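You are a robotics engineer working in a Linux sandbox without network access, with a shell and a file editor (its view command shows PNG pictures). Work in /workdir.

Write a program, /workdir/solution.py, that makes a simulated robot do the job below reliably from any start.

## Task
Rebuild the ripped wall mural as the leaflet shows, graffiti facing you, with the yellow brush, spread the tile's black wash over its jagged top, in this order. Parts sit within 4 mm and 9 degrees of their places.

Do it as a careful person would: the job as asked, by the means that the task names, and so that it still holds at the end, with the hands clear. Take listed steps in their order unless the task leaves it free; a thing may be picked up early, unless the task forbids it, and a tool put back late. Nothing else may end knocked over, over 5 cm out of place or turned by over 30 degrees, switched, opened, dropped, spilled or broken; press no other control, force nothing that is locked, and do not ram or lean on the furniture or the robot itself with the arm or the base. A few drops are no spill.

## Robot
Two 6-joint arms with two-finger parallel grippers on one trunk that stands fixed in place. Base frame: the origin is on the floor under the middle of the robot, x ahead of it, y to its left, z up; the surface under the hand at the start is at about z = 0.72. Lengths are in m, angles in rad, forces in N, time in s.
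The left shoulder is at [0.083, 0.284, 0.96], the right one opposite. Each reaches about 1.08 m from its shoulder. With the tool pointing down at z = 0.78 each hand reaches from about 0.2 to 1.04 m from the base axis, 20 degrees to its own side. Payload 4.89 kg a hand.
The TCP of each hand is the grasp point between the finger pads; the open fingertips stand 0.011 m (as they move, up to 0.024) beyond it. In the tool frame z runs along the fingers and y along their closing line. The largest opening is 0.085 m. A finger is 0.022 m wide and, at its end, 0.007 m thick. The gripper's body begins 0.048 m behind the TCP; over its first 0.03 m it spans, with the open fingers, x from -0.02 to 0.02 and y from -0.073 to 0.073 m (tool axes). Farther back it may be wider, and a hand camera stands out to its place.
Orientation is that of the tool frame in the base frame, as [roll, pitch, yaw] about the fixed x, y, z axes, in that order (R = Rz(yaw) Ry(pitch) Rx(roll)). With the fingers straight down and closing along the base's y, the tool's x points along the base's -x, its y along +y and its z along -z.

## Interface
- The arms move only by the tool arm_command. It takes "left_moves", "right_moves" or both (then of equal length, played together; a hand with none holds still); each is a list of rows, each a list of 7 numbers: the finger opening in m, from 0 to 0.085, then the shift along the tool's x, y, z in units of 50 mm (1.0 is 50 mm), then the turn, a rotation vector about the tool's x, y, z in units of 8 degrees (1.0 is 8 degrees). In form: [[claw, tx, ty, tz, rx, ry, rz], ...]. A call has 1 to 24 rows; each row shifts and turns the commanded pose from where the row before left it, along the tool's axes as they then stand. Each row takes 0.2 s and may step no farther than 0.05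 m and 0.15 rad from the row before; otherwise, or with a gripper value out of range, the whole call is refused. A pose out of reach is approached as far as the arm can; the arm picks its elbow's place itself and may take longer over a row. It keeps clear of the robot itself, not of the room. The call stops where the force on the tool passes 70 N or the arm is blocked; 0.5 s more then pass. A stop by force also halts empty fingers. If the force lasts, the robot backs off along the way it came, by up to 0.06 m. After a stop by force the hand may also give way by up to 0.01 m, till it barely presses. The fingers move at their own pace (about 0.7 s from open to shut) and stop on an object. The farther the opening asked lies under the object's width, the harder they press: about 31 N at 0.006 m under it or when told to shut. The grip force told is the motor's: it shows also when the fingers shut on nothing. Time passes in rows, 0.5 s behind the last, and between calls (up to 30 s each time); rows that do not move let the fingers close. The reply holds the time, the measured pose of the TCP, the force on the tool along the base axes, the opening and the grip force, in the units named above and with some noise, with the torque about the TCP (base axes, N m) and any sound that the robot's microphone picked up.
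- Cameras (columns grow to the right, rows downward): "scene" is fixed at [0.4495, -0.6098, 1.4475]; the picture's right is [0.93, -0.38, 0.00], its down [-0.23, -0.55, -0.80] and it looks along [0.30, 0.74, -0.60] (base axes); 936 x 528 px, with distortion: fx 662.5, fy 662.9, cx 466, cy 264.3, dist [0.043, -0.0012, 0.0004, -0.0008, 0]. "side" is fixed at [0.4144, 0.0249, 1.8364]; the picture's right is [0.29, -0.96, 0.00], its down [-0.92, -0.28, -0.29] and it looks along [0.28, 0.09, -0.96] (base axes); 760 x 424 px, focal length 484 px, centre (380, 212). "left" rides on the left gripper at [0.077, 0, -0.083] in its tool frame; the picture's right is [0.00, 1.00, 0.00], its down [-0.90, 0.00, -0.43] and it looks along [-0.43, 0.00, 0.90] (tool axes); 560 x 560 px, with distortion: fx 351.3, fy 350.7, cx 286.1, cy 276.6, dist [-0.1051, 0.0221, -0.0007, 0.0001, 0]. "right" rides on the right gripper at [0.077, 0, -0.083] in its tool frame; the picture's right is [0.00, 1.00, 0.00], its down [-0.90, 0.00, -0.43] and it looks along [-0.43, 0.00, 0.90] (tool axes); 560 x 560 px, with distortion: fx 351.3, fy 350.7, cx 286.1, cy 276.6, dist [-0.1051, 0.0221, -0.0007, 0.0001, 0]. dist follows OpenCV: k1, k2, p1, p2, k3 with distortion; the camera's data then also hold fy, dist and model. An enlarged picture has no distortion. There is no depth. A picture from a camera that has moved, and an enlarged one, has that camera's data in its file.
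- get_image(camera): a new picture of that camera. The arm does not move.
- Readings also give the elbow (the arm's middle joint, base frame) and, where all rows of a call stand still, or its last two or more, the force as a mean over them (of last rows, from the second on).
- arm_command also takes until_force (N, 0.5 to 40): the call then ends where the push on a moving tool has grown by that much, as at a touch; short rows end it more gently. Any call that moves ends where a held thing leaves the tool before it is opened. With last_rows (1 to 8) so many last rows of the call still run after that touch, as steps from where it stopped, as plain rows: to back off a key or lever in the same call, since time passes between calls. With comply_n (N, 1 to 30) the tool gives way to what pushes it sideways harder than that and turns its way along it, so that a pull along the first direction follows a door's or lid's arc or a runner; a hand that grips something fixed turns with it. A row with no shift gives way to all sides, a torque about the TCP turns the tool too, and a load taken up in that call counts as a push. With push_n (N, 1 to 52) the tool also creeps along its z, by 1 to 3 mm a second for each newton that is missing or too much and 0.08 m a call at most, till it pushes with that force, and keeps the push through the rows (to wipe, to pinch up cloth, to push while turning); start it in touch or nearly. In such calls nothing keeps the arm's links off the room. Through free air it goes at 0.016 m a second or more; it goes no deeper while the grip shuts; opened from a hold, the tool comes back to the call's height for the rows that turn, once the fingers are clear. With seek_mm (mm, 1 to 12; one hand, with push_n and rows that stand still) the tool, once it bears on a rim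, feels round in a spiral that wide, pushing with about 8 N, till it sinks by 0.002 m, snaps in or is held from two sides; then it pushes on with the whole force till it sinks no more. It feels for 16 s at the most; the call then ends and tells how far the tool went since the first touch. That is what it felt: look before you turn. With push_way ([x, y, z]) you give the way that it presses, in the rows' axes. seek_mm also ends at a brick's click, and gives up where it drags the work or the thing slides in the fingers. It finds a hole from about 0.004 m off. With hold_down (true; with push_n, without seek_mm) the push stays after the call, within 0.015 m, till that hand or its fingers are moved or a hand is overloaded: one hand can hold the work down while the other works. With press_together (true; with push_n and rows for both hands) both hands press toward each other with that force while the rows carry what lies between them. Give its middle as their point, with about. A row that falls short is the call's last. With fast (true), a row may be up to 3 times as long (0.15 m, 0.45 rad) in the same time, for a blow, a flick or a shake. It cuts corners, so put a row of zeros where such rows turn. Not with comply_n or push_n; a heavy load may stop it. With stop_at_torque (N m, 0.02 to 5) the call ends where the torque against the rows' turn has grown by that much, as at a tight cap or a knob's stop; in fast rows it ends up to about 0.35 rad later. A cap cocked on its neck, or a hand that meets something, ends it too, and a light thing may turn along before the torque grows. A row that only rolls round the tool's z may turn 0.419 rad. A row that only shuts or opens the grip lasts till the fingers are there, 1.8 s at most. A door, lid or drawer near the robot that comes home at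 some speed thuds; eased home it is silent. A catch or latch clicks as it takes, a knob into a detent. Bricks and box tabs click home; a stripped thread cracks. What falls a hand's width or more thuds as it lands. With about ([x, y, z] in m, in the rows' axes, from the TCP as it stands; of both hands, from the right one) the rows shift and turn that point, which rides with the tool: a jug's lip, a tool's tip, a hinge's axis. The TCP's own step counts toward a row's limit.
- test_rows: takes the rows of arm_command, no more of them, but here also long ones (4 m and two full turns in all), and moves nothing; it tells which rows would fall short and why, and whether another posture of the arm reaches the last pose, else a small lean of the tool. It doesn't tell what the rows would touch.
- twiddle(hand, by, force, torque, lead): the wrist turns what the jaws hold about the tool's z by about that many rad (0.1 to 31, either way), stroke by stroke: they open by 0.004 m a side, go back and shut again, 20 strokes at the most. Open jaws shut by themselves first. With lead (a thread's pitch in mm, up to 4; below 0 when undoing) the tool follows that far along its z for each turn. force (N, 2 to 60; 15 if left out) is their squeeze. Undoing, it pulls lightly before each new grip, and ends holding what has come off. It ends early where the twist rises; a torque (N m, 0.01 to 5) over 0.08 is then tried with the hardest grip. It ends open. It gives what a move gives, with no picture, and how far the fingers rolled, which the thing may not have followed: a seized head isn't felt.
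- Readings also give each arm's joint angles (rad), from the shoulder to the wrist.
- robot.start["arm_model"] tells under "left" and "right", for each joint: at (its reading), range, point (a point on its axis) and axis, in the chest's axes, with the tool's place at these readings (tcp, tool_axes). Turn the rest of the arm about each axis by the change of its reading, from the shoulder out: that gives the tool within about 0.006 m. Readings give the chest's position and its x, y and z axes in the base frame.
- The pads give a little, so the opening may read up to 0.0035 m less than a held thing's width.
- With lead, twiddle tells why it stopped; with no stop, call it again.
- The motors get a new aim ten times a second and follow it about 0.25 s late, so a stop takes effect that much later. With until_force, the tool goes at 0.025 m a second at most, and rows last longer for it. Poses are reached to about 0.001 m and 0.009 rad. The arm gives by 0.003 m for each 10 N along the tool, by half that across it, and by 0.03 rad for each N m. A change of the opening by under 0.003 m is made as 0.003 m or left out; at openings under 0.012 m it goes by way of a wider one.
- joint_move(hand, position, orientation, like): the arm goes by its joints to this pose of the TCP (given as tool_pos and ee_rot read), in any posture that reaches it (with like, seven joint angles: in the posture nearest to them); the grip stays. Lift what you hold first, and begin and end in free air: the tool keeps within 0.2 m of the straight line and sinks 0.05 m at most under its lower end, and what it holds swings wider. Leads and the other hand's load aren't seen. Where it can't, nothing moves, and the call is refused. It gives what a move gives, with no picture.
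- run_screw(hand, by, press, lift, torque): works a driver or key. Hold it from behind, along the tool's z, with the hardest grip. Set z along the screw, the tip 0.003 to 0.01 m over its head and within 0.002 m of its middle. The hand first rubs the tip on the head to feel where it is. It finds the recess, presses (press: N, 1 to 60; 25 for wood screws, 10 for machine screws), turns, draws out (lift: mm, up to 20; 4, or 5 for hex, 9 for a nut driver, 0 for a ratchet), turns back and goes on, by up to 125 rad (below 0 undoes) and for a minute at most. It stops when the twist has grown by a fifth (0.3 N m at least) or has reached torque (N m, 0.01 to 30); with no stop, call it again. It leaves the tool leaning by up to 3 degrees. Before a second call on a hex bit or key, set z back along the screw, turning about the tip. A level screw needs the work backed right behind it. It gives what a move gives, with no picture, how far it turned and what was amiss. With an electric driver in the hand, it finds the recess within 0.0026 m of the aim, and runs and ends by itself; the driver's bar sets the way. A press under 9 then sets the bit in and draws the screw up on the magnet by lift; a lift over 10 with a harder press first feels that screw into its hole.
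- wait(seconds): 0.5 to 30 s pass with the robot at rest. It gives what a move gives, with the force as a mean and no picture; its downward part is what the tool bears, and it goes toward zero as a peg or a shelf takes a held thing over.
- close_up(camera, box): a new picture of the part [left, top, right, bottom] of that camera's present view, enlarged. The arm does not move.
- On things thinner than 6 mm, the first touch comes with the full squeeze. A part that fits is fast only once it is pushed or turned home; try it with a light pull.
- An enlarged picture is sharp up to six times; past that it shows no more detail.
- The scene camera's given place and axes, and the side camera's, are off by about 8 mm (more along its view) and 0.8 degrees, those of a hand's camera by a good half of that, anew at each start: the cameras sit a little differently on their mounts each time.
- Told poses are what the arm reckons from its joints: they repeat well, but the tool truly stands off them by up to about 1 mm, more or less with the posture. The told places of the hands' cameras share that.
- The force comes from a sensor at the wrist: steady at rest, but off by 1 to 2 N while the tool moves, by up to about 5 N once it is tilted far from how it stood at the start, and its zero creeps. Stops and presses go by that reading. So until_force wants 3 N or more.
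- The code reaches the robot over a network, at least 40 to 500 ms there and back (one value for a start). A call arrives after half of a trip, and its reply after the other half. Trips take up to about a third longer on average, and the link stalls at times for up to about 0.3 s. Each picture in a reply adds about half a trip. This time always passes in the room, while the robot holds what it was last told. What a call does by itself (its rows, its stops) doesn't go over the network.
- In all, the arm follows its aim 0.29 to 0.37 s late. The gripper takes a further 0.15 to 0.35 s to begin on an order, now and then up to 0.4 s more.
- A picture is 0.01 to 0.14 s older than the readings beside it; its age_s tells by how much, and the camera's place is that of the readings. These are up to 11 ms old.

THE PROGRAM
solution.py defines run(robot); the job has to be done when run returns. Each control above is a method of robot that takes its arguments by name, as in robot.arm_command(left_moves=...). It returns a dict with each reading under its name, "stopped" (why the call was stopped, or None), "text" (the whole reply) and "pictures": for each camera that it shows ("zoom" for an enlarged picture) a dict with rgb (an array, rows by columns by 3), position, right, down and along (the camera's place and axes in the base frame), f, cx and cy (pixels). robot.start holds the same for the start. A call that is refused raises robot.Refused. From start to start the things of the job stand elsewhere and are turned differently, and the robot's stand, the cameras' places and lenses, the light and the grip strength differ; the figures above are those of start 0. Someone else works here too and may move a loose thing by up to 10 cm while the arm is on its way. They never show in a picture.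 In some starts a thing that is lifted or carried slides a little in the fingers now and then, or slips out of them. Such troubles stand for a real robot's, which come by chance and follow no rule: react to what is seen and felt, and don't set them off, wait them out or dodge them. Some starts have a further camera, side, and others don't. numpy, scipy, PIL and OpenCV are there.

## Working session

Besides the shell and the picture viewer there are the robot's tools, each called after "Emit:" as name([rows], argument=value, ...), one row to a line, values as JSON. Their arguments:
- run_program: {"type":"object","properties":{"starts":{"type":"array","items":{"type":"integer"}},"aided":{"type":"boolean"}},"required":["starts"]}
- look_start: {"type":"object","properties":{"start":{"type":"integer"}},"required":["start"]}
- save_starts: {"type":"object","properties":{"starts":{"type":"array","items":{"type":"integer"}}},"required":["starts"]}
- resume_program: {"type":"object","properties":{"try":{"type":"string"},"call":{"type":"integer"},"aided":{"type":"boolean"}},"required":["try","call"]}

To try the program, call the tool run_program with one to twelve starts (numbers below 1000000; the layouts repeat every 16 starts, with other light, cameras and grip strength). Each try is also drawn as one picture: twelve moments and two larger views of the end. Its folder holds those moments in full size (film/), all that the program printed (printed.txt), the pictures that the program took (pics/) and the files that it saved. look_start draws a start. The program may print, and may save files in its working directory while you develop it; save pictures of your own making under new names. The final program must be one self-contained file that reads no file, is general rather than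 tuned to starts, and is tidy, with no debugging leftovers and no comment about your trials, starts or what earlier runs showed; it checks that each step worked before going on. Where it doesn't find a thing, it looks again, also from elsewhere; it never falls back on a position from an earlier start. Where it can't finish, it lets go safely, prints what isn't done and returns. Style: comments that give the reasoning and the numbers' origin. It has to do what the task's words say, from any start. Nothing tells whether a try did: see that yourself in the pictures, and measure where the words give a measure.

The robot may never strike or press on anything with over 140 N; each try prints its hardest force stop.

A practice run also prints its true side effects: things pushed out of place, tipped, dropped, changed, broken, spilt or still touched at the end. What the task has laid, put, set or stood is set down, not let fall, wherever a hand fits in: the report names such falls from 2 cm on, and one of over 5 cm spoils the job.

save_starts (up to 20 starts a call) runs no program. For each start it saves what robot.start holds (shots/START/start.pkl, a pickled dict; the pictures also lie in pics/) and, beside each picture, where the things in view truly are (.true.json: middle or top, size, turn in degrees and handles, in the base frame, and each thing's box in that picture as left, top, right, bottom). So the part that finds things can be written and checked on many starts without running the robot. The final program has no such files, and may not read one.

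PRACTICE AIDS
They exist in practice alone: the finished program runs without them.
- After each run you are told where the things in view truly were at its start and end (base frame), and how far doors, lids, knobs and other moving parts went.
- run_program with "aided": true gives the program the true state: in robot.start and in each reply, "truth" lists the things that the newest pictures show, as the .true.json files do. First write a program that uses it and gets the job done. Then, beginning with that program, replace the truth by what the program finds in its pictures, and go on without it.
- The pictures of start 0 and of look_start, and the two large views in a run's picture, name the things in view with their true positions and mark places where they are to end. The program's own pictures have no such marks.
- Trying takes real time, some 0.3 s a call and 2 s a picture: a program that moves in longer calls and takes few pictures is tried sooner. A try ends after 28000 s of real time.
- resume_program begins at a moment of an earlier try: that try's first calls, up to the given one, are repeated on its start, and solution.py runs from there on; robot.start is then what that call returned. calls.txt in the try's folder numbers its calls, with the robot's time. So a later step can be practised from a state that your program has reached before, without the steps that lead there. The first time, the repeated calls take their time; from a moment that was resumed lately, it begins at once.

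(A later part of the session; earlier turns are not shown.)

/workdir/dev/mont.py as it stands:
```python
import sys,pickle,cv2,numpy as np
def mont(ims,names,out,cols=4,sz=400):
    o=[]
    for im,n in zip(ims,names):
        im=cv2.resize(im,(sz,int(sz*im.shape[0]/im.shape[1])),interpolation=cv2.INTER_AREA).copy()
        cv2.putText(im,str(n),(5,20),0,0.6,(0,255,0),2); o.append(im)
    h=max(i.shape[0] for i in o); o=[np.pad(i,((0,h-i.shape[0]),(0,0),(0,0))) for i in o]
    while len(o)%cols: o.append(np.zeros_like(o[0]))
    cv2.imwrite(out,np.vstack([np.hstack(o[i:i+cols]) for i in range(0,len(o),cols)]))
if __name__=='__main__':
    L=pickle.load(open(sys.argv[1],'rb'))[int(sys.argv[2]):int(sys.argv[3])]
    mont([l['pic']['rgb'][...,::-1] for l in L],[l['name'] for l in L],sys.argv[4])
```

```bash
cd /workdir && cat dev/p6_grasp.py dev/p7_bench.py
```

```text
# ---------------------------------------------------------------- grasps

Grasps = namedtuple('Grasps', 'tools costs width')  # tool poses in the thing's frame; a cost of 5 is poor
Take = namedtuple('Take', 'cost hand tool width opening lift')
LIFT = 0.07  # clears the tallest piece (56 mm)
SAG = 12 * MM  # allowance for a thing that has slid in the fingers: half a pad


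def pinch(turn, lean, point, width):
    """The tool pose that puts the pads' middle, 11 mm behind the fingertips, at the point."""
    return frame(turn, point) @ DOWN @ frame((0, lean, 0)) @ frame(at=(0, 0, 11 * MM - finger_reach(width)))


def corner_drop(lean):
    """How far the lowest corner of a leaning finger lies under the pad's middle."""
    return 11 * MM * (np.cos(lean) + abs(np.sin(lean)))


def upright_grasps(piece):
    """By the faces, from above. Deep, central and steep grasps cost least, as the piece slides least in them;
    but the rods rise past the lowest pieces into the palm unless the hand leans or holds them high."""
    xs = np.arange(-30, 31, 6) * MM if len(piece.holes) > 1 else (0,)
    found = []
    for x, depth in product(xs, np.arange(-2, 15, 2) * MM):
        z = piece.level_at(x + np.linspace(-11, 11, 5) * MM).mean() - depth
        for side, lean in product((0, np.pi), np.arange(-40, 41, 10) * DEG):
            if z - corner_drop(lean) > 3 * MM:  # a negative lean lowers the camera, which then sees less
                cost = max(lean, -2 * lean) / (30 * DEG) + abs(x) / (25 * MM) + (14 * MM - depth) / (10 * MM)
                found.append((pinch((0, 0, side), lean, (x, 0, z), THICK), cost))
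    return Grasps(*map(np.array, zip(*found)), THICK)


def turning_grasps(piece, pose):
    """From all round one level closing line, about which a fallen piece can be turned: through its faces if
    these stand upright, else across its outline (a long piece's length is more than the fingers open)."""
    middle, width, turn = piece.middle, THICK, np.eye(4)
    if abs(pose[2, 1]) > 0.7:
        axis = 2 if len(piece.holes) > 1 else 0
        turn = frame((np.pi / 2, 0, 0) if axis else (0, 0, np.pi / 2))
        points = piece.rim.points
        under_pads = points[np.abs(points[:, 2 - axis] - middle[2 - axis]) < 11 * MM, axis]
        width, middle = np.ptp(under_pads), middle.copy()
        middle[axis] = under_pads.min() + width / 2
    found = []
    for side, lean, back in product((0, np.pi), np.arange(0, 360, 10) * DEG, np.arange(0, 37, 4) * MM):
        tool = pinch((turn @ frame((0, 0, side)))[:3, :3], lean, middle, width) @ frame(at=(0, 0, -back))
        pads = apply(tool, (0, 0, finger_reach(width) - 11 * MM))
        palm = finger_boxes(width)[0]
        free = box_gaps((tool @ palm.pose)[None, None], palm.half[None], [piece.box(np.eye(4))])[0]
        if free > 5 * MM and (np.abs(pads - piece.middle) < piece.size / 2 - 3 * MM).all():
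            found.append((tool, back / (20 * MM)))
    return Grasps(*map(np.array, zip(*found)), width)


def turns_to_upright(piece, pose):
    """How many quarter turns in the fingers it takes to stand the piece up."""
    if abs(pose[2, 1]) > 0.7:
        return 2 if len(piece.holes) > 1 else 1
    return 0 if pose[2, 2] > 0.9 else 2 if pose[2, 2] < -0.7 else 1


HANDLE_WIDTH = 13.3 * MM
# For painting, the hand leans back along the brush on its rest, between the posts, so that the bristles lie
# before the camera and the brush can later stand upright with the hand clear of the wall.
BRUSH_LEAN = 42 * DEG
PAINTING_GRASPS = Grasps(np.array([pinch((0, 0, np.pi), BRUSH_LEAN, (x * MM, 0, MM), HANDLE_WIDTH) for x in (15, 8)]),
                         np.array([0.0, 1.0]), HANDLE_WIDTH)
# From the bare table only the fingers' ends get round it.
GATHERING_GRASPS = Grasps(*map(np.array, zip(*[
    (pinch((0, 0, side), lean, (x, 0, corner_drop(lean) - 5 * MM), HANDLE_WIDTH), abs(lean) / 0.3 + abs(x) / 0.02)
    for side, lean, x in product((0, np.pi), np.arange(-20, 21, 10) * DEG, np.arange(-30, 16, 15) * MM)])),
    HANDLE_WIDTH)


def takes(hands, thing, pose, grasps, obstacles, further_costs=None):
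    """Ways to take the thing from this pose, the cheapest first and one for each hand and attitude.
    The hand comes and leaves straight from above, or else along its fingers; in a tight place it opens less."""
    tools, box, best = pose @ grasps.tools, thing.box(pose), {}
    steep = tools[:, 2, 2] < -0.45
    along = tools[:, :3, 2] / np.minimum(tools[:, 2:3, 2], -0.45)
    for hand, slanted, narrow in product(hands, (False, True), (False, True)):
        lifts = LIFT * (along if slanted else np.tile(UP, (len(tools), 1)))
        opening = grasps.width + ROOM / (1 + narrow)
        costs = grasps.costs + 0.3 * slanted + 1.5 * narrow + (further_costs[hand] if further_costs else 0)
        usable = np.flatnonzero(steep & np.isfinite(costs) & hand.reaches(tools) & hand.reaches(moved(tools, lifts)))
        # The table's height is known well, so a quarter of the gap to other things will do there.
        gaps = 4 * hand.clearance(tools[usable], [TABLE_BOX], grasps.width)
        for part in (0, 0.3, 0.65, 1):
            by = lifts[usable] * part
            gaps = np.minimum(gaps, hand.clearance(moved(tools[usable], by), obstacles, opening))
            if part and slanted:
                dragged = moved(np.tile(box.pose, (len(by), 1, 1)), by)
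                gaps = np.minimum(gaps, box_gaps(dragged[:, None], box.half[None], obstacles))
        for i, gap in zip(usable[gaps > 2 * MM], gaps[gaps > 2 * MM]):
            cost = costs[i] + max(0, 10 * MM - gap) / (4 * MM)
            take = Take(cost, hand, grasps.tools[i], grasps.width, opening, lifts[i])
            if kind(take) not in best or cost < best[kind(take)].cost:
                best[kind(take)] = take
    return sorted(best.values(), key=lambda take: take.cost)


def kind(take):
    return take.hand.side, *(take.tool[:3, :3] * 100).round().astype(int).ravel()


def load_of(thing, held):
    """The room that a held thing needs, in the tool frame."""
    box = thing.box(held)
    return Box(box.pose, box.half + SAG)


def entry_heights(piece):
    """How high over its seat the piece is when each of its holes meets its rod's tip."""
    tips = np.interp(piece.holes + piece.seat[0, 3], RODS[:, 0], RODS[:, 2])
    return tips - piece.seat[2, 3] - piece.level_at(piece.holes, -1)


def over_rods(piece):
    """A height over its seat at which the piece can be carried across its rods."""
    return entry_heights(piece).max() + SAG + 16 * MM


# ---------------------------------------------------------------- the bench

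# Beside the shoulders and over everything on the table; there an arm is out of the other's way.
PARKED = {'left': moved(DOWN, (0.42, 0.42, 1.08)), 'right': moved(DOWN, (0.42, -0.5, 1.08))}
ALIKE = 0.5  # a piece's own graffiti correlates with the leaflet's by over 0.6, anything else by under 0.35


class Bench:
    """What is known of the table, and the looking that keeps it up to date."""

    def __init__(self, robot):
        self.hands = [Hand(robot, side) for side in ('left', 'right')]
        self.base = None  # the plate's pose
        self.home = None  # the pose of the brush on its rest
        self.where = {}  # poses of the things found
        self.built = []
        self.unsure = set()  # pieces known by their outline alone
        self.upset = set()  # pieces that may have fallen over
        self.front = 0.4  # the table's near edge
        self.clutter = [span_box(np.eye(4), (self.front, 2), (-2, 2), (TABLE, TABLE + 0.25))]  # till it is seen
        self.surveys = 0

    def known(self, but=None):
        boxes = [thing.box(pose) for thing, pose in self.where.items() if thing is not but]
        if self.base is not None:
            boxes.append(Box(moved(self.base, -UP * PLATE_SIZE[2] / 2), PLATE_SIZE / 2))
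            boxes += [span_box(self.base, (x - 2 * MM, x + 2 * MM), (-2 * MM, 2 * MM), (0, z)) for x, _, z in RODS]
        if self.home is not None:
            boxes += [span_box(self.home, *np.array(spans) * MM) for spans in REST]
        return boxes

    def obstacles(self, but=None):
        return self.known(but) + self.clutter

    def gap(self, thing, pose, obstacles):
        box = thing.box(pose)
        return box_gaps(box.pose[None, None], box.half[None], obstacles)[0]

    # -- getting about

    def park(self, hand):
        parked = PARKED[hand.side]
        if norm(hand.pose[:3, 3] - parked[:3, 3]) > 0.01 and not hand.travel(parked, self.obstacles()):
            raise Trouble(f'the {hand.side} hand has no clear way back')

    def go(self, hand, goal, but=None):
        """One arm works at a time."""
        self.park(next(other for other in self.hands if other is not hand))
        if not hand.travel(goal, self.obstacles(but)):
            raise Trouble(f'the {hand.side} hand has no clear way')

    def view(self, eyes, target, size, hands=None, yaw=None):
        """A close-up of the target from the first of the eyes that a camera gets to, or None.
        The hand that is out already is asked first."""
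        obstacles = self.obstacles()
        hands = hands or sorted(self.hands, key=lambda hand: -hand.pose[0, 3])
        for eye, hand in product(eyes, hands):
            spread = min(0.35 * size, 0.3 * norm(np.subtract(eye, target)))
            poses = hand.viewpoints(np.array(eye), target + spread * np.r_[np.eye(3)[:2], -np.eye(3)[:2]], obstacles)
            if yaw is not None:
                poses = sorted(poses, key=lambda pose: abs(wrap(heading(pose @ DOWN) - yaw)))
            for pose in poses[:3]:
                if hand.route(hand.aim, pose, obstacles, hand.opening) is not None:
                    self.go(hand, pose)
                    return hand.look(target, size)
        return None

    def view_face(self, piece, pose, slopes):
        """A close-up of the graffiti from 0.27 m, looking down by one of the slopes (degrees)."""
        out, side = -pose[:3, 1], np.cross(UP, pose[:3, 1])
        if out[2] < -0.5:
            return None
        target = apply(pose, piece.middle) + out * THICK / 2
        eyes = [target + 0.27 * (out * np.cos(slope * DEG) + UP * np.sin(slope * DEG)) + side * shift
                for shift in (0, 0.1, -0.1) for slope in slopes]
        return self.view(eyes, target, piece.size[0] + 0.06)

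    # -- the plate

    def find_plate(self):
        for hand, y in zip(self.hands * 2, (0.15, -0.15, 0.35, 0.05)):
            view = self.view([(0.62, y, 1.2)], np.array([0.82, y, TABLE]), 0.9, [hand])
            if view is None:
                continue
            area = (0.55, 1.05), (y - 0.32, y + 0.32)
            for _, spot in rectangles([view], area, PLATE_SIZE[:2], TABLE + PLATE_SIZE[2], 4 * MM)[:2]:
                pose, fit = settle([view], oblong(*PLATE_SIZE[:2]), spot)
                pose = pose if pose[0, 1] > 0 else pose @ frame((0, 0, np.pi))  # the graffiti is to face the robot
                if fit > 0.4 and len(screws_in(view, pose, 6 * MM)) >= 2:
                    self.base = pose
                    self.clutter = unseen_clutter(pose, self.front)
                    if self.calibrate():
                        return
        raise Trouble('the plate with the rods was not found')

    def calibrate(self):
        """Each camera looks at the plate's screws from far and near, turned different ways. That tells the
        errors of its mount apart from each other and from the plate's place."""
        views = []
        for hand, end in zip(self.hands, (-1, 1)):
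            for eye, target, size, yaw in (((0, -0.13, 0.34), 0, 0.3, 0), ((0.04, -0.04, 0.36), 0, 0.3, -90),
                                           ((0.12, -0.06, 0.25), 0.103, 0.13, 90), ((0.16, -0.02, 0.22), 0.103, 0.13, -135),
                                           ((0.13, -0.1, 0.22), 0.103, 0.13, 0)):
                eyes = apply(self.base, np.multiply(eye, (end, 1, 1)) + np.outer((0, 0.04), (0, -1, 1)))
                views.append(self.view(eyes, apply(self.base, (end * target, 0, 0)), size, [hand], -end * yaw * DEG))
        for reach in (18 * MM, 3 * MM):
            sightings = [(view, *screw) for view in views if view for screw in screws_in(view, self.base, reach)]
            if min(sum(view.hand is hand for view, _, _ in sightings) for hand in self.hands) < 6:
                return False
            self.base, misfit = adjust(self.base, sightings, self.hands)
        return misfit < 0.6 * MM

    # -- the loose things

    def survey(self):
        """Look the table over from ten places, each time from slightly different ones, and find every loose thing."""
        self.clutter = self.clutter + unseen_clutter(self.base, self.front)[:1]
        nudge = 0.04 * np.array([np.sin(2 * self.surveys), np.sin(4 * self.surveys), 0])
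        self.surveys += 1
        views = []
        for i, left in enumerate((-0.42, -0.21, 0, 0.21, 0.42)):
            for ahead in (-0.11, 0.13)[::(-1) ** i]:
                target = self.base[:3, 3] + (ahead, left, 0) + nudge
                eye = self.base[:3, 3] + (0.75 * ahead - 0.11, min(0.85 * left, 0.3), 0.41) + nudge
                views.append(self.view(eye - np.outer((0, 0.06, 0.12), (1, 0, 0)), target, 0.44,
                                       self.hands[::1 if left > -0.1 else -1]))
        views = [view for view in views if view]
        area = self.base[0, 3] + np.array([-0.3, 0.34]), self.base[1, 3] + np.array([-0.55, 0.58])
        for thing in [thing for thing in self.where if thing not in self.built]:
            pose = find_again(views, thing, self.where.pop(thing))
            if pose is not None and thing not in self.upset | self.unsure:
                self.where[thing] = pose
        if TILE not in self.where and (pose := tile_in(views, area)) is not None:
            self.where[TILE] = pose
        if BRUSH not in self.where and (pose := brush_in(views, area)) is not None:
            self.measure_brush(pose)
        self.identify(views, area)
        self.clutter, self.front = clutter(views, self.known(), self.base)

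    def measure_brush(self, pose):
        """Two looks from either side agree only at its true height, which tells whether it lies on its rest."""
        target, side = pose[:3, 3], np.cross(UP, pose[:3, 0])
        pair = [self.view(target + y * side + UP * 0.3 + np.outer((0, 0.05, 0.1), (-1, 0, 0)), target, 0.24)
                for y in (-0.08, 0.08)]
        pose, fit = max((settle_brush([view for view in pair if view], flat(*pose[:2, 3], z, heading(pose)))
                         for z in ON_REST - np.array([0, 8, 16]) * MM), key=lambda f: f[1])
        if fit > 0.6:
            self.where[BRUSH] = pose
            # Whoever moves the brush may move its rest along.
            if pose[2, 3] > ON_REST - 4 * MM and (self.home is None or norm(pose[:3, 3] - self.home[:3, 3]) < 0.11):
                self.home = pose

    def brush_at_home(self):
        return BRUSH in self.where and self.home is not None and norm((self.where[BRUSH] - self.home)[:3, 3]) < 7 * MM

    def identify(self, views, area):
        """Outlines tell where a piece might be; its graffiti tells which piece it is and which way it faces."""
        hunches = sorted(((fit, piece, pose) for piece in PIECES if piece not in self.where
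                          for fit, pose in guesses(views, piece, piece.rests[:None if piece in self.upset else 1], area)),
                         key=lambda hunch: -hunch[0])
        likely = [piece.box(pose) for fit, piece, pose in hunches if fit > 0.6]
        self.clutter = clutter(views, self.known() + likely, self.base)[0] + unseen_clutter(self.base, self.front)[:1]

        def still_open(hunches):
            return ((fit, piece, pose) for fit, piece, pose in hunches
                    if piece not in self.where and self.gap(piece, pose, self.known()) > -4 * MM)

        self.unsure, closer, unseen = set(), [], []
        for _, piece, pose in still_open(hunches):
            if best_likeness(views, piece, pose) > ALIKE:
                self.where[piece] = pose
        for fit, piece, pose in still_open(hunches):
            if fit > 0.55 and best_likeness(closer, piece, pose) <= ALIKE:
                view = self.view_face(piece, pose, (60, 70))  # steeply, over its neighbours
                closer += [view] if view else []
                unseen += [] if view else [(fit, piece, pose)]
            if best_likeness(closer, piece, pose) > ALIKE:
                self.where[piece] = pose
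        self.upset -= set(self.where)
        # A face that no camera gets to see is looked at once the piece has been brought nearer.
        for fit, piece, pose in still_open(unseen + hunches):
            if fit > 0.65:
                self.where[piece] = pose
                self.unsure.add(piece)

    def height_on_rods(self, piece):
        """How far over its seat the piece's graffiti shows; None if it is not on its rods."""
        seat = self.base @ piece.seat
        view = self.view_face(piece, seat, (35, 45, 55))
        if view is None:
            raise Trouble('no camera gets to see the wall')
        match, height = max((likeness(view, piece, seat @ frame(at=(x, 0, z))) or 0, z)
                            for x in np.arange(-3, 3.1, 1.5) * MM for z in np.arange(-4, 40) * MM)
        return height if match > ALIKE else None
```

```bash
cd /workdir && cat dev/p8_paint.py dev/p9_job.py
```

```text
# ---------------------------------------------------------------- the wash

class Painter:
    """Brushes the wash onto the jagged top, with the brush upright and the hand leaning towards the robot."""

    TOP = PIECES[-1]
    LANES = np.array([0, -10, 10]) * MM  # the tuft is 16 mm wide, the wall 34 mm
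    STROKE = np.arange(-54, 57, 2) * MM  # one row each: 10 mm a second lets the push follow the bumps
    PUSH = 3.0  # newtons: the least that the wrist tells reliably

    def __init__(self, bench):
        self.bench = bench
        self.hand = self.tip = None  # the tip lies in the tool frame
        self.dry = None
        self.passes = 0
        self.done = False

    @property
    def attitude(self):
        """The pads close along the wall. So they bear the strokes' drag flat on, and the brush could turn
        between them only across the wall, where nothing pulls as long as it stands plumb."""
        return frame((0, 0, heading(self.bench.base) + np.pi / 2)) @ DOWN @ frame((0, BRUSH_LEAN - np.pi / 2, 0))

    @property
    def seat(self):
        return self.bench.base @ self.TOP.seat

    def bring_tip(self, point):
        self.bench.go(self.hand, moved(self.attitude, point - apply(self.attitude, self.tip)))

    def touch(self, within):
        touched = not self.hand.slide(-UP * within, MM, until_force=self.PUSH)
        if not self.hand.holds():
            raise Trouble('the brush slipped out')
        return touched

    def brightness(self):
        """Of a grid of places on the top, against the wall's front, which cancels the camera's exposure."""
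        self.bring_tip(apply(self.seat, (0, -0.035, self.TOP.high[2] + 0.07)))
        view = self.hand.look(apply(self.seat, self.TOP.middle), 0.17)
        xs, ys = np.arange(-54, 57, 3) * MM, np.arange(-14, 15, 2) * MM
        top = view.sample(apply(self.seat, grid(xs, ys, self.TOP.level_at(xs))))
        return top[..., 0] - np.nanmedian(view.sample(apply(self.seat, self.TOP.cells)[None])[..., 0])

    def dip(self):
        """Load the brush. The touch and the camera's bearing also tell where its tip is, should it have slid."""
        hand, tile = self.hand, self.bench.where[TILE]
        self.bring_tip(tile[:3, 3] + (-0.03, 0, 0.1))
        tile = find_again([hand.look(tile[:3, 3], 0.17)], TILE, tile, near=True)
        if tile is None:
            raise Trouble('the tile is not where it was seen')
        self.bench.where[TILE] = tile
        tip = apply(hand.pose, self.tip)
        view = hand.look(tip, 0.08)
        end = bristles_end(view, hand.pose, tip)
        way, tip = (UP, tip) if end is None else (end - view.eye, end)
        self.tip = apply(inv(hand.pose), tip)
        hand.slide(tile[:3, 3] + UP * SAG - tip, 0.01)
        if not self.touch(2 * SAG):
            raise Trouble('the brush did not touch the wash')
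        tip = apply(hand.pose, self.tip)
        self.tip = apply(inv(hand.pose), tip + way * (tile[2, 3] - tip[2]) / way[2]) * (1, 0, 1)
        hand.rise(0.06)

    def stroke(self, y, xs):
        """Draw the brush along a lane. False if its tip sinks under the top, and so has run off its edge."""
        hand = self.hand
        path = apply(self.seat, np.c_[xs, y + 0 * xs, self.TOP.level_at(xs)])
        self.bring_tip(path[0] + UP * 0.03)
        hand.slide(-UP * 0.018, 5 * MM, until_force=6)
        push = max(1.0, self.PUSH + hand.force[2])  # the push goes by the reading, which is not zero in free air
        on_top = self.touch(0.018)
        for first in range(0, len(path) - 1, 11):
            if on_top:
                part = path[first:first + 12]
                hand.aim = frame(hand.aim[:3, :3], hand.pose[:3, 3])
                hand.play([moved(hand.aim, point - part[0]) for point in part[1:]],
                          push_n=float(push), push_way=(-hand.aim[2, :3]).tolist())
                on_top = not hand.reply['stopped'] and apply(hand.pose, self.tip)[2] > part[-1, 2] - 6 * MM
        hand.rise(0.035)
        if not hand.holds():
            raise Trouble('the brush slipped out')
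        return on_top

    def wash(self, hand, held):
        """Dip and brush, to and fro by turns, till the top shows dark all over."""
        self.hand, self.tip = hand, apply(held, (BRUSH.high[0], 0, 0))
        if self.dry is None:
            self.dry = self.brightness()
        for _ in range(6):
            if self.done:
                return
            self.dip()
            if all(self.stroke(y, self.STROKE[::(-1) ** self.passes]) for y in self.LANES):
                self.passes += 1
                # The wash halves the plaster's brightness, which is 0.7 as a logarithm.
                covered = np.mean(self.dry - self.brightness() > 0.3)
                self.done = self.passes >= 2 and covered > (0.97 if self.passes < 4 else 0.85)
        if not self.done:
            raise Trouble('the wash does not cover the top')


# ---------------------------------------------------------------- the job

# Where to try a piece on its rods (mm along and across the wall): a hole leaves its rod about 1 mm all round.
SEARCH = np.array([(0, 0), (1.3, 0), (-1.3, 0), (0, 1.2), (0, -1.2), (1.3, 1.2), (-1.3, 1.2), (1.3, -1.2),
                   (-1.3, -1.2), (2.6, 0), (-2.6, 0), (2.6, 1.2), (-2.6, -1.2), (2.6, -1.2), (-2.6, 1.2),
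                   (3.9, 0), (-3.9, 0), (0, 2.4), (0, -2.4)]) * MM


class Job(Bench):
    def __init__(self, robot):
        super().__init__(robot)
        self.failures = Counter()  # of each kind of grasp on the thing in hand, so that another is tried
        self.painter = Painter(self)

    # -- choosing a way

    def seat_costs(self, hand, piece, grasps):
        """For each grasp, how tight it is to slide the piece down and to let it go; inf if impossible."""
        tools, costs = self.base @ piece.seat @ grasps.tools, np.full(len(grasps.tools), np.inf)
        usable = hand.reaches(tools) & hand.reaches(moved(tools, UP * over_rods(piece)))
        gaps = np.min([hand.clearance(moved(tools[usable], UP * z), self.obstacles(piece), opening)
                       for z in (0, 0.015, 0.04) for opening in (THICK, THICK + ROOM)], 0)
        costs[usable] = np.where(gaps > 1.9 * MM, np.maximum(0, 5 * MM - gaps) / (10 * MM), np.inf)
        return costs

    def takes(self, thing, pose, grasps, further_costs=None):
        found = takes(self.hands, thing, pose, grasps, self.obstacles(thing), further_costs)
        return sorted((take._replace(cost=take.cost + self.failures[kind(take)]) for take in found),
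                      key=lambda take: take.cost)

    def can_carry(self, thing, take, goal):
        """Whether there is a clear way to the thing, and with it to the goal."""
        hand, over = take.hand, moved(self.where[thing] @ take.tool, take.lift)
        load = load_of(thing, inv(take.tool))
        return (hand.route(over, goal @ take.tool, self.obstacles(thing), take.width, load) is not None
                and hand.route(hand.aim, over, self.obstacles(), take.opening) is not None)

    def stopovers(self, piece, grasps, rests):
        """Ways to set the piece down on a free spot before or beside the plate, in one of the rests,
        as (take, pose), near spots first."""
        obstacles, pose = self.obstacles(piece), self.where[piece]
        spots = [self.base @ flat(x, y, -PLATE_SIZE[2], yaw * DEG) for x in np.arange(-0.32, 0.33, 0.04)
                 for y in np.arange(-0.2, -0.03, 0.03) for yaw in (0, 30, -30, 90, -90, 180)]
        spots.sort(key=lambda spot: norm(spot[:3, 3] - pose[:3, 3]) + 0.05 * abs(heading(inv(self.base) @ spot)))
        poses = np.array([spot @ moved(rest, -apply(rest, piece.middle) * (1, 1, 0)) for rest in rests for spot in spots])
        boxes = poses @ frame(at=piece.middle)
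        poses = poses[(box_gaps(boxes[:, None], piece.size[None] / 2, obstacles) > 0.022)
                      & (bounds(boxes, piece.size / 2)[0][:, 0] > self.front + 0.03)
                      & (norm(poses[:, :2, 3] - pose[:2, 3], axis=1) > 0.03)]
        for take in self.takes(piece, pose, grasps):
            hand, tools = take.hand, poses @ take.tool
            fits = (tools[:, 2, 2] < -0.45) & hand.reaches(tools) & hand.reaches(moved(tools, UP * LIFT))
            fits[fits] = hand.clearance(tools[fits], [TABLE_BOX], take.width) > MM
            fits[fits] = hand.clearance(tools[fits], obstacles, take.width + ROOM) > 0.01
            for spot in poses[fits][:24:3]:
                if self.can_carry(piece, take, moved(spot, UP * LIFT)):
                    yield take, spot

    def plan(self, piece):
        """The next move for this piece, as (take, pose); no pose means onto its rods."""
        pose, grasps = self.where[piece], upright_grasps(piece)
        turns = turns_to_upright(piece, pose)
        if turns:
            grasps = turning_grasps(piece, pose)
            better = [rest for rest in piece.rests if turns_to_upright(piece, rest) < turns]
            same = [max(piece.rests, key=lambda rest: rest[2, :3] @ pose[2, :3])]
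            moves = chain(self.stopovers(piece, grasps, better), self.stopovers(piece, grasps, same))
        elif piece in self.unsure:
            moves = self.stopovers(piece, grasps, piece.rests[:1])
        else:
            # Straight onto the rods, unless a stopover allows a much better grasp.
            seat_costs = {hand: self.seat_costs(hand, piece, grasps) for hand in self.hands}
            over = moved(self.base @ piece.seat, UP * over_rods(piece))
            direct = [(take, None) for take in islice((take for take in self.takes(piece, pose, grasps, seat_costs)
                                                       if self.can_carry(piece, take, over)), 1)]
            if direct and direct[0][0].cost < 5:
                return direct[0]
            moves = chain(((take, spot) for take, spot in islice(self.stopovers(piece, grasps, piece.rests[:1]), 40)
                           if any(then.cost < 4.5 for then in self.takes(piece, spot, grasps, seat_costs))), direct)
        for move in moves:
            return move
        raise Trouble(f'no hand gets at the {piece.name}')

    # -- taking and setting down

    def close_in(self, thing, take):
        """Bring the open fingers round the thing; returns its pose as seen from just above."""
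        hand, pose = take.hand, self.where[thing]
        hand.opening = take.opening
        self.go(hand, moved(pose @ take.tool, take.lift))

        def seen(pose):
            return find_again([hand.look(apply(pose, thing.middle), thing.size[0] + 0.04)], thing, pose, near=True)

        # It may be moved at any time, so look from above and again from below. If the hand's shadow
        # spoils the second look but the first holds once more, the thing is there.
        for last in (False, True):
            pose = seen(pose)
            if pose is None:
                break
            there = (hand.play(blend(hand.aim, moved(pose @ take.tool, take.lift * 0.75)))
                     and hand.slide_to(pose @ take.tool, 5 * MM, until_force=6))
            if there and (last or seen(pose) is not None):
                return pose
            hand.slide_to(moved(pose @ take.tool, take.lift))
        raise Trouble(f'the {thing.name} is not where it was seen')

    @contextmanager
    def holding(self, thing, take):
        """Take the thing up and give its pose in the tool frame. If it is still in the hand when trouble
        ends the block, it is set down where it came from."""
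        hand = take.hand
        self.failures[kind(take)] += 1
        pose = self.close_in(thing, take)
        origin = hand.aim
        # Closing centres the thing between the pads and lines it up with them.
        held = frame(inv(take.tool)[:3, :3], (inv(hand.pose) @ pose)[:3, 3] * (1, 0, 1))
        del self.where[thing]
        self.upset.add(thing)
        try:
            hand.load = load_of(thing, held)
            if thing is BRUSH:
                hand.grip(take.width - 7 * MM)  # the full grip, or the strokes would turn it in the fingers
            else:
                hand.close_on(take.width)
            if not (hand.holds() and hand.slide(take.lift) and hand.holds()):
                raise Trouble(f'the {thing.name} did not come up')
            yield held
        except Trouble as trouble:
            hand.grip(hand.opening)
            if not hand.holds():
                hand.load = None
                raise Trouble(f'the {thing.name} is not in the fingers any more') from trouble
            hand.rise(max(0, SAFE_HEIGHT - hand.pose[2, 3]))
            self.set_down(hand, origin, take.lift)
            raise
        self.upset.discard(thing)
        self.failures.clear()

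    def set_down(self, hand, tool, lift=UP * LIFT):
        self.go(hand, moved(tool, lift))
        slow = lift / LIFT * (SAG + 3 * MM)
        if hand.slide(slow - lift, 5 * MM, until_force=6):
            hand.slide(-1.6 * slow, 1.5 * MM, until_force=4)
        if not hand.holds():
            raise Trouble('the fingers are empty')
        hand.release()
        hand.slide_to(moved(tool, lift))

    def retreat(self):
        """Let go of whatever is still held, on what lies under it, and lift the hands clear."""
        for hand in self.hands:
            if hand.load is not None and hand.holds():
                hand.slide(UP * (TABLE - hand.pose[2, 3]), 3 * MM, until_force=4)
                hand.release()
            hand.load = None
            if hand.pose[2, 3] < SAFE_HEIGHT:
                hand.rise(SAFE_HEIGHT - hand.pose[2, 3])

    # -- building

    def mount(self, hand, piece, held):
        """Thread the held piece onto its rods by touch, slide it home and let go."""
        seat, entries = self.base @ piece.seat, entry_heights(piece)
        self.go(hand, moved(seat, UP * over_rods(piece)) @ inv(held))
        free = hand.force

        def way_to(x, y, z):
            return apply(seat, (x, y, z)) - (hand.pose @ held)[:3, 3]

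        def go_to_height(z, step, **options):
            done = hand.slide(UP * way_to(0, 0, z)[2], step, **options)
            if not hand.holds():
                raise Trouble(f'the {piece.name} slipped out')
            return done

        for x, y in SEARCH:
            hand.slide(way_to(x, y, entries.max() + SAG + 2 * MM), 3 * MM)
            if go_to_height(entries.min() - 7 * MM, 1.5 * MM, until_force=6):
                break
            go_to_height(entries.max() + SAG + 2 * MM, 0.01)
        else:
            raise Trouble(f'the {piece.name} does not go onto its rods')
        for _ in range(5):
            if go_to_height(min(SAG + 3 * MM, entries.min() - 7 * MM), 5 * MM, until_force=10):
                break
            hand.slide((hand.force - free) * (1, 1, 0) * 0.15 * MM)  # the arm gives 0.15 mm a newton sideways
        else:
            raise Trouble(f'the {piece.name} binds on its rods')
        go_to_height(-5 * MM, MM, until_force=5)
        hand.release()
        hand.rise(way_to(0, 0, over_rods(piece))[2])

    def press(self, piece, height):
        """Push down a piece that has stayed high, with the fingertips on its top, astride the rods."""
        seat, obstacles = self.base @ piece.seat, self.obstacles(piece)
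        for hand, lean, side in product(self.hands, np.array([0, 20, 40]) * DEG, (0, np.pi)):
            tool = seat @ pinch((0, 0, side), lean, (0, 0, piece.level_at(0) + corner_drop(lean)), 0.014)
            ends = np.array([tool, moved(tool, UP * (height + 0.03))])
            if hand.reaches(ends).all() and hand.clearance(ends, obstacles, 0.014).min() > 3 * MM:
                hand.opening = 0.014
                self.go(hand, moved(ends[1], UP * 0.04))
                hand.slide(-UP * (height + 0.075), 2 * MM, until_force=15)
                hand.rise(height + 0.07)
                return

    def check_seat(self, piece):
        """Whether the piece sits on its rods, after pressing it home if need be. The picture tells its height
        to about 1.5 mm."""
        height = self.height_on_rods(piece)
        for _ in range(2):
            if height is not None and height > 3 * MM:
                self.where[piece] = moved(self.base @ piece.seat, UP * height)
                self.press(piece, height)
                height = self.height_on_rods(piece)
        if height is None or height > 4 * MM:
            self.where.pop(piece, None)
            return False
        self.where[piece] = self.base @ piece.seat
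        self.built.append(piece)
        return True

    def build(self, piece):
        """One move towards having the piece on its rods."""
        if piece not in self.where:
            if self.check_seat(piece):  # it may have dropped onto them
                return
            self.upset.add(piece)
            raise Trouble(f'the {piece.name} was not found')
        take, spot = self.plan(piece)
        with self.holding(piece, take) as held:
            if spot is None:
                self.mount(take.hand, piece, held)
            else:
                self.set_down(take.hand, spot @ inv(held))
        self.where[piece] = self.base @ piece.seat if spot is None else spot
        if spot is None:
            if not self.check_seat(piece):
                raise Trouble(f'the {piece.name} does not show on its rods')
            return
        view = self.view_face(piece, spot, (60, 70))
        pose = find_again([view], piece, spot) if view else None
        if pose is None or best_likeness([view], piece, pose) <= ALIKE:
            self.upset.add(piece)
            raise Trouble(f'the {piece.name} does not show where it was set down')
        self.where[piece] = pose
        self.unsure.discard(piece)

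    # -- painting

    def carry_brush_home(self):
        for take in self.takes(BRUSH, self.where[BRUSH], GATHERING_GRASPS):
            if take.hand.reaches((self.home @ take.tool)[None])[0] and self.can_carry(BRUSH, take, moved(self.home, UP * LIFT)):
                with self.holding(BRUSH, take) as held:
                    self.set_down(take.hand, self.home @ inv(held))
                return
        raise Trouble('no hand gets at the brush')

    def paint(self):
        """One move towards having the top washed and the brush back on its rest."""
        if BRUSH not in self.where or self.home is None or TILE not in self.where and not self.painter.done:
            raise Trouble('the brush on its rest or the tile was not found')
        if not self.brush_at_home():
            self.carry_brush_home()
        else:
            over = moved(self.painter.attitude, apply(self.where[TILE], UP * 0.2))
            for take in self.takes(BRUSH, self.where[BRUSH], PAINTING_GRASPS):
                if self.can_carry(BRUSH, take, over @ inv(take.tool)):
                    break
            else:
                raise Trouble('no hand gets at the brush')
            with self.holding(BRUSH, take) as held:
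                origin = moved(take.hand.aim, -take.lift)
                self.painter.wash(take.hand, held)
                self.set_down(take.hand, origin, take.lift)
        self.measure_brush(self.home)
        if not self.brush_at_home():
            raise Trouble('the brush does not show on its rest')

    # -- the whole

    def persist(self, step, done):
        """Repeat a step till it is done. After trouble things may have moved, so the table is looked over anew."""
        stale = not self.surveys
        for attempt in range(10):
            try:
                if stale:
                    self.survey()
                step()
                stale = False
            except Trouble as trouble:
                print(f'{trouble}; looking again')
                self.retreat()
                stale = True
            if done():
                return
        raise Trouble('ten attempts were not enough')

    def work(self):
        self.find_plate()
        for piece in PIECES:
            self.persist(lambda: self.build(piece), lambda: piece in self.built)
        self.persist(self.paint, lambda: self.painter.done and self.brush_at_home())


def run(robot):
    job = Job(robot)
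    try:
        job.work()
        print('The mural is rebuilt and its top is washed.')
    except Trouble as trouble:
        left = [f'mounting the {piece.name}' for piece in PIECES if piece not in job.built]
        print(f'Gave up: {trouble}. Not done:', ', '.join(left + ['the wash'] * (not job.painter.done)) or 'putting the brush back')
        job.retreat()
    for hand in job.hands:
        with suppress(Trouble):
            job.park(hand)
```

```bash
cd /workdir && cat dev/spy.py dev/build.py dev/show.py dev/calls.py
```

```text
# ======== development spy
import json, time, traceback
TN={'blue piece':'blue wall piece','green piece':'green wall piece','red piece':'red wall piece','purple piece':'purple wall piece','yellow piece':'yellow wall piece','small piece':'small wall piece','jagged top':'jagged wall top','tile':'wash tile','brush':'yellow brush'}
TOFF={'blue piece':1.4,'green piece':-2,'red piece':-.4,'purple piece':0,'yellow piece':-.5,'small piece':-1,'jagged top':1.4}
class Spy:
    def __init__(s,r): s.r=r; s.start=r.start; s.Refused=r.Refused; s.n=0; s.truth={}; s.log=[]; s.calls=[]; s.stack=[]; s.take(r.start); s.t=0
    def take(s,rep):
        for t in rep.get('truth') or []: s.truth[t['name']]=t
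    def __getattr__(s,k):
        def f(**kw):
            rep=getattr(s.r,k)(**kw); s.n+=1; s.take(rep); s.t=rep.get('t',s.t)
            s.calls.append(dict(n=s.n,k=k,tag=' '.join(s.stack),kw=kw,rep={a:(np.array(b).tolist() if not isinstance(b,(str,type(None),dict)) else b) for a,b in rep.items() if a not in ('pictures','truth','arm_model')}))
            if k=='close_up':
                h=[h for h in JOB.hands if h.side==kw['camera']][0]
                s.log.append(dict(n=s.n,tag=' '.join(s.stack[-3:]),hand=kw['camera'],truth=rep.get('truth'),tool=h.pose.tolist(),width=h.width,mount=h.mount_error.tolist(),base=None if JOB.base is None else JOB.base.tolist()))
            if rep.get('stopped') and 'as was asked' not in rep['stopped']: print('   STOP',s.n,s.stack,rep['stopped'][:110])
            if 'heard' in rep.get('text',''): print('   ',s.n,s.stack,[l for l in rep['text'].split('\n') if 'heard' in l])
            return rep
        return f
def terr(thing,pose):
    t=SPY.truth.get(TN[thing.name])
    if t is None or pose is None: return None
    if t['tilt']>10: return 'tilt %d d %s'%(t['tilt'],((t['centre']-apply(pose,thing.middle))*1000).round())
    T=flat(*t['centre'],t['yaw']*DEG+(np.pi if thing.name=='jagged top' else 0))
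    if thing.name in TOFF: T=T@frame(at=(-TOFF[thing.name]*MM,0,-t['size'][2]/2))
    d=inv(T)@pose
    return '[%.1f %.1f %.1f|%.1f]'%(*d[:3,3]*1000,heading(d)/DEG)
def watch(cls,name,after=None):
    f=getattr(cls,name)
    def g(self,*a,**k):
        SPY.stack.append(name+''.join(':'+x.name.split()[0] for x in a[:1] if isinstance(x,Thing))); n0=SPY.n; c0=time.process_time()
        try: r=f(self,*a,**k)
        finally: SPY.stack.pop()
        if after: after(self,a,r,SPY.n-n0,time.process_time()-c0)
        return r
    setattr(cls,name,g)
def P(*a): print('%d|%.0fs'%(SPY.n,SPY.t),*a)
watch(Bench,'find_plate'); watch(Bench,'view_face'); watch(Bench,'identify'); watch(Job,'build'); watch(Job,'paint'); watch(Job,'press',lambda s,a,r,n,c:P('PRESS',a[0].name,a[1]))
watch(Job,'set_down'); watch(Painter,'stroke',lambda s,a,r,n,c:r or P('STROKE FAILED',a[0])); watch(Job,'retreat')
watch(Bench,'calibrate',lambda s,a,r,n,c:P('cal',r,s.base[:2,3].round(4),round(heading(s.base)/DEG,2),[(h.mount_error[:3,3]*1000).round(1).tolist() for h in s.hands],n,'cpu %.0f'%c))
watch(Bench,'survey',lambda s,a,r,n,c:P('survey',n,'cpu %.0f'%c,len(s.clutter),' '.join(t.name.split()[0]+('?' if t in s.unsure else '')+str(terr(t,s.where.get(t))) for t in PIECES+[TILE,BRUSH] if t not in s.built)))
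watch(Bench,'measure_brush',lambda s,a,r,n,c:P('brush',terr(BRUSH,s.where.get(BRUSH))) if 'paint' in SPY.stack else None)
LINE=[]
watch(Job,'plan',lambda s,a,r,n,c:(LINE.clear(),LINE.append('%s %s c%.1f lean%.0f%s cpu%.0f'%(a[0].name,r[0].hand.side,r[0].cost,np.arcsin(np.clip((s.where[a[0]]@r[0].tool)[2,0],-1,1))/DEG,'' if r[1] is None else ' FERRY %s'%r[1][:2,3].round(2),c)),P(*LINE) if r[1] is not None else None))
watch(Job,'close_in',lambda s,a,r,n,c:LINE.append('hover %s n%d'%(terr(a[0],r),n)))
watch(Job,'mount',lambda s,a,r,n,c:LINE.append('mount n%d'%n))
watch(Bench,'height_on_rods',lambda s,a,r,n,c:(P(*LINE,'| h',None if r is None else round(r*1000),terr(a[0],s.base@a[0].seat)),LINE.clear()))
watch(Painter,'dip',lambda s,a,r,n,c:P('dip tip',(s.tip*1000).round(1)))
watch(Painter,'brightness',lambda s,a,r,n,c:P('cover',None if s.dry is None else np.mean(s.dry-r>0.3).round(3)))
_init=Job.__init__
def init(self,robot):
    global JOB; JOB=self; _init(self,robot)
Job.__init__=init
_run=run
def run(robot):
    global SPY; SPY=Spy(robot)
    try: _run(SPY); P('end')
    finally: json.dump(SPY.log,open('log.json','w')); json.dump(SPY.calls,open('calls.json','w'),default=str)
import glob,sys
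s=''.join(open(f).read() for f in sorted(glob.glob('/workdir/dev/p[0-9]_*.py')))
for x in sys.argv[1:]: s+=open(f'/workdir/dev/{x}.py').read()
compile(s,'solution.py','exec'); open('/workdir/solution.py','w').write(s); print(len(s.split('\n')),'lines')
import sys,json,cv2,glob,os
sys.path.insert(0,'dev')
from mont import mont
run=sys.argv[1]; pat=sys.argv[2].split(',') if len(sys.argv)>2 else ['']
cols=int(sys.argv[3]) if len(sys.argv)>3 else 4; sz=int(sys.argv[4]) if len(sys.argv)>4 else 380
L=json.load(open(run+'/log.json')); F=sorted(glob.glob(run+'/pics/*_zoom.png'))
ims=[];names=[]
for e,f in zip(L,F):
    if any(p in e['tag'] for p in pat):
        ims.append(cv2.imread(f)); names.append(f"{os.path.basename(f)[:3]} {e['hand'][0]} {e['tag']}")
mont(ims[:24],names[:24],'pics/m.png',cols,sz); print(len(ims),len(L),len(F))
import json,sys,numpy as np
C=json.load(open(sys.argv[1]+'/calls.json'))
for c in C:
    if int(sys.argv[2])<=c['n']<=int(sys.argv[3]):
        r=c['rep']; kw=c['kw']; side='left' if 'left_moves' in kw or kw.get('camera')=='left' else 'right'
        if c['k']=='close_up': print(c['n'],c['tag'],'look',side); continue
        print(c['n'],c['tag'],side[0],len(kw.get(side+'_moves',[])),{k:v for k,v in kw.items() if 'moves' not in k and k!='push_way'} or '',np.round(r[side+'_tool_pos'],4),r[side+'_contact_force'],r[side+'_gripper_width'],r[side+'_grip_force'],(r['stopped'] or '')[:60])
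```

```bash
cd /workdir && python3 dev/build.py spy
```

```text
1698 lines
```

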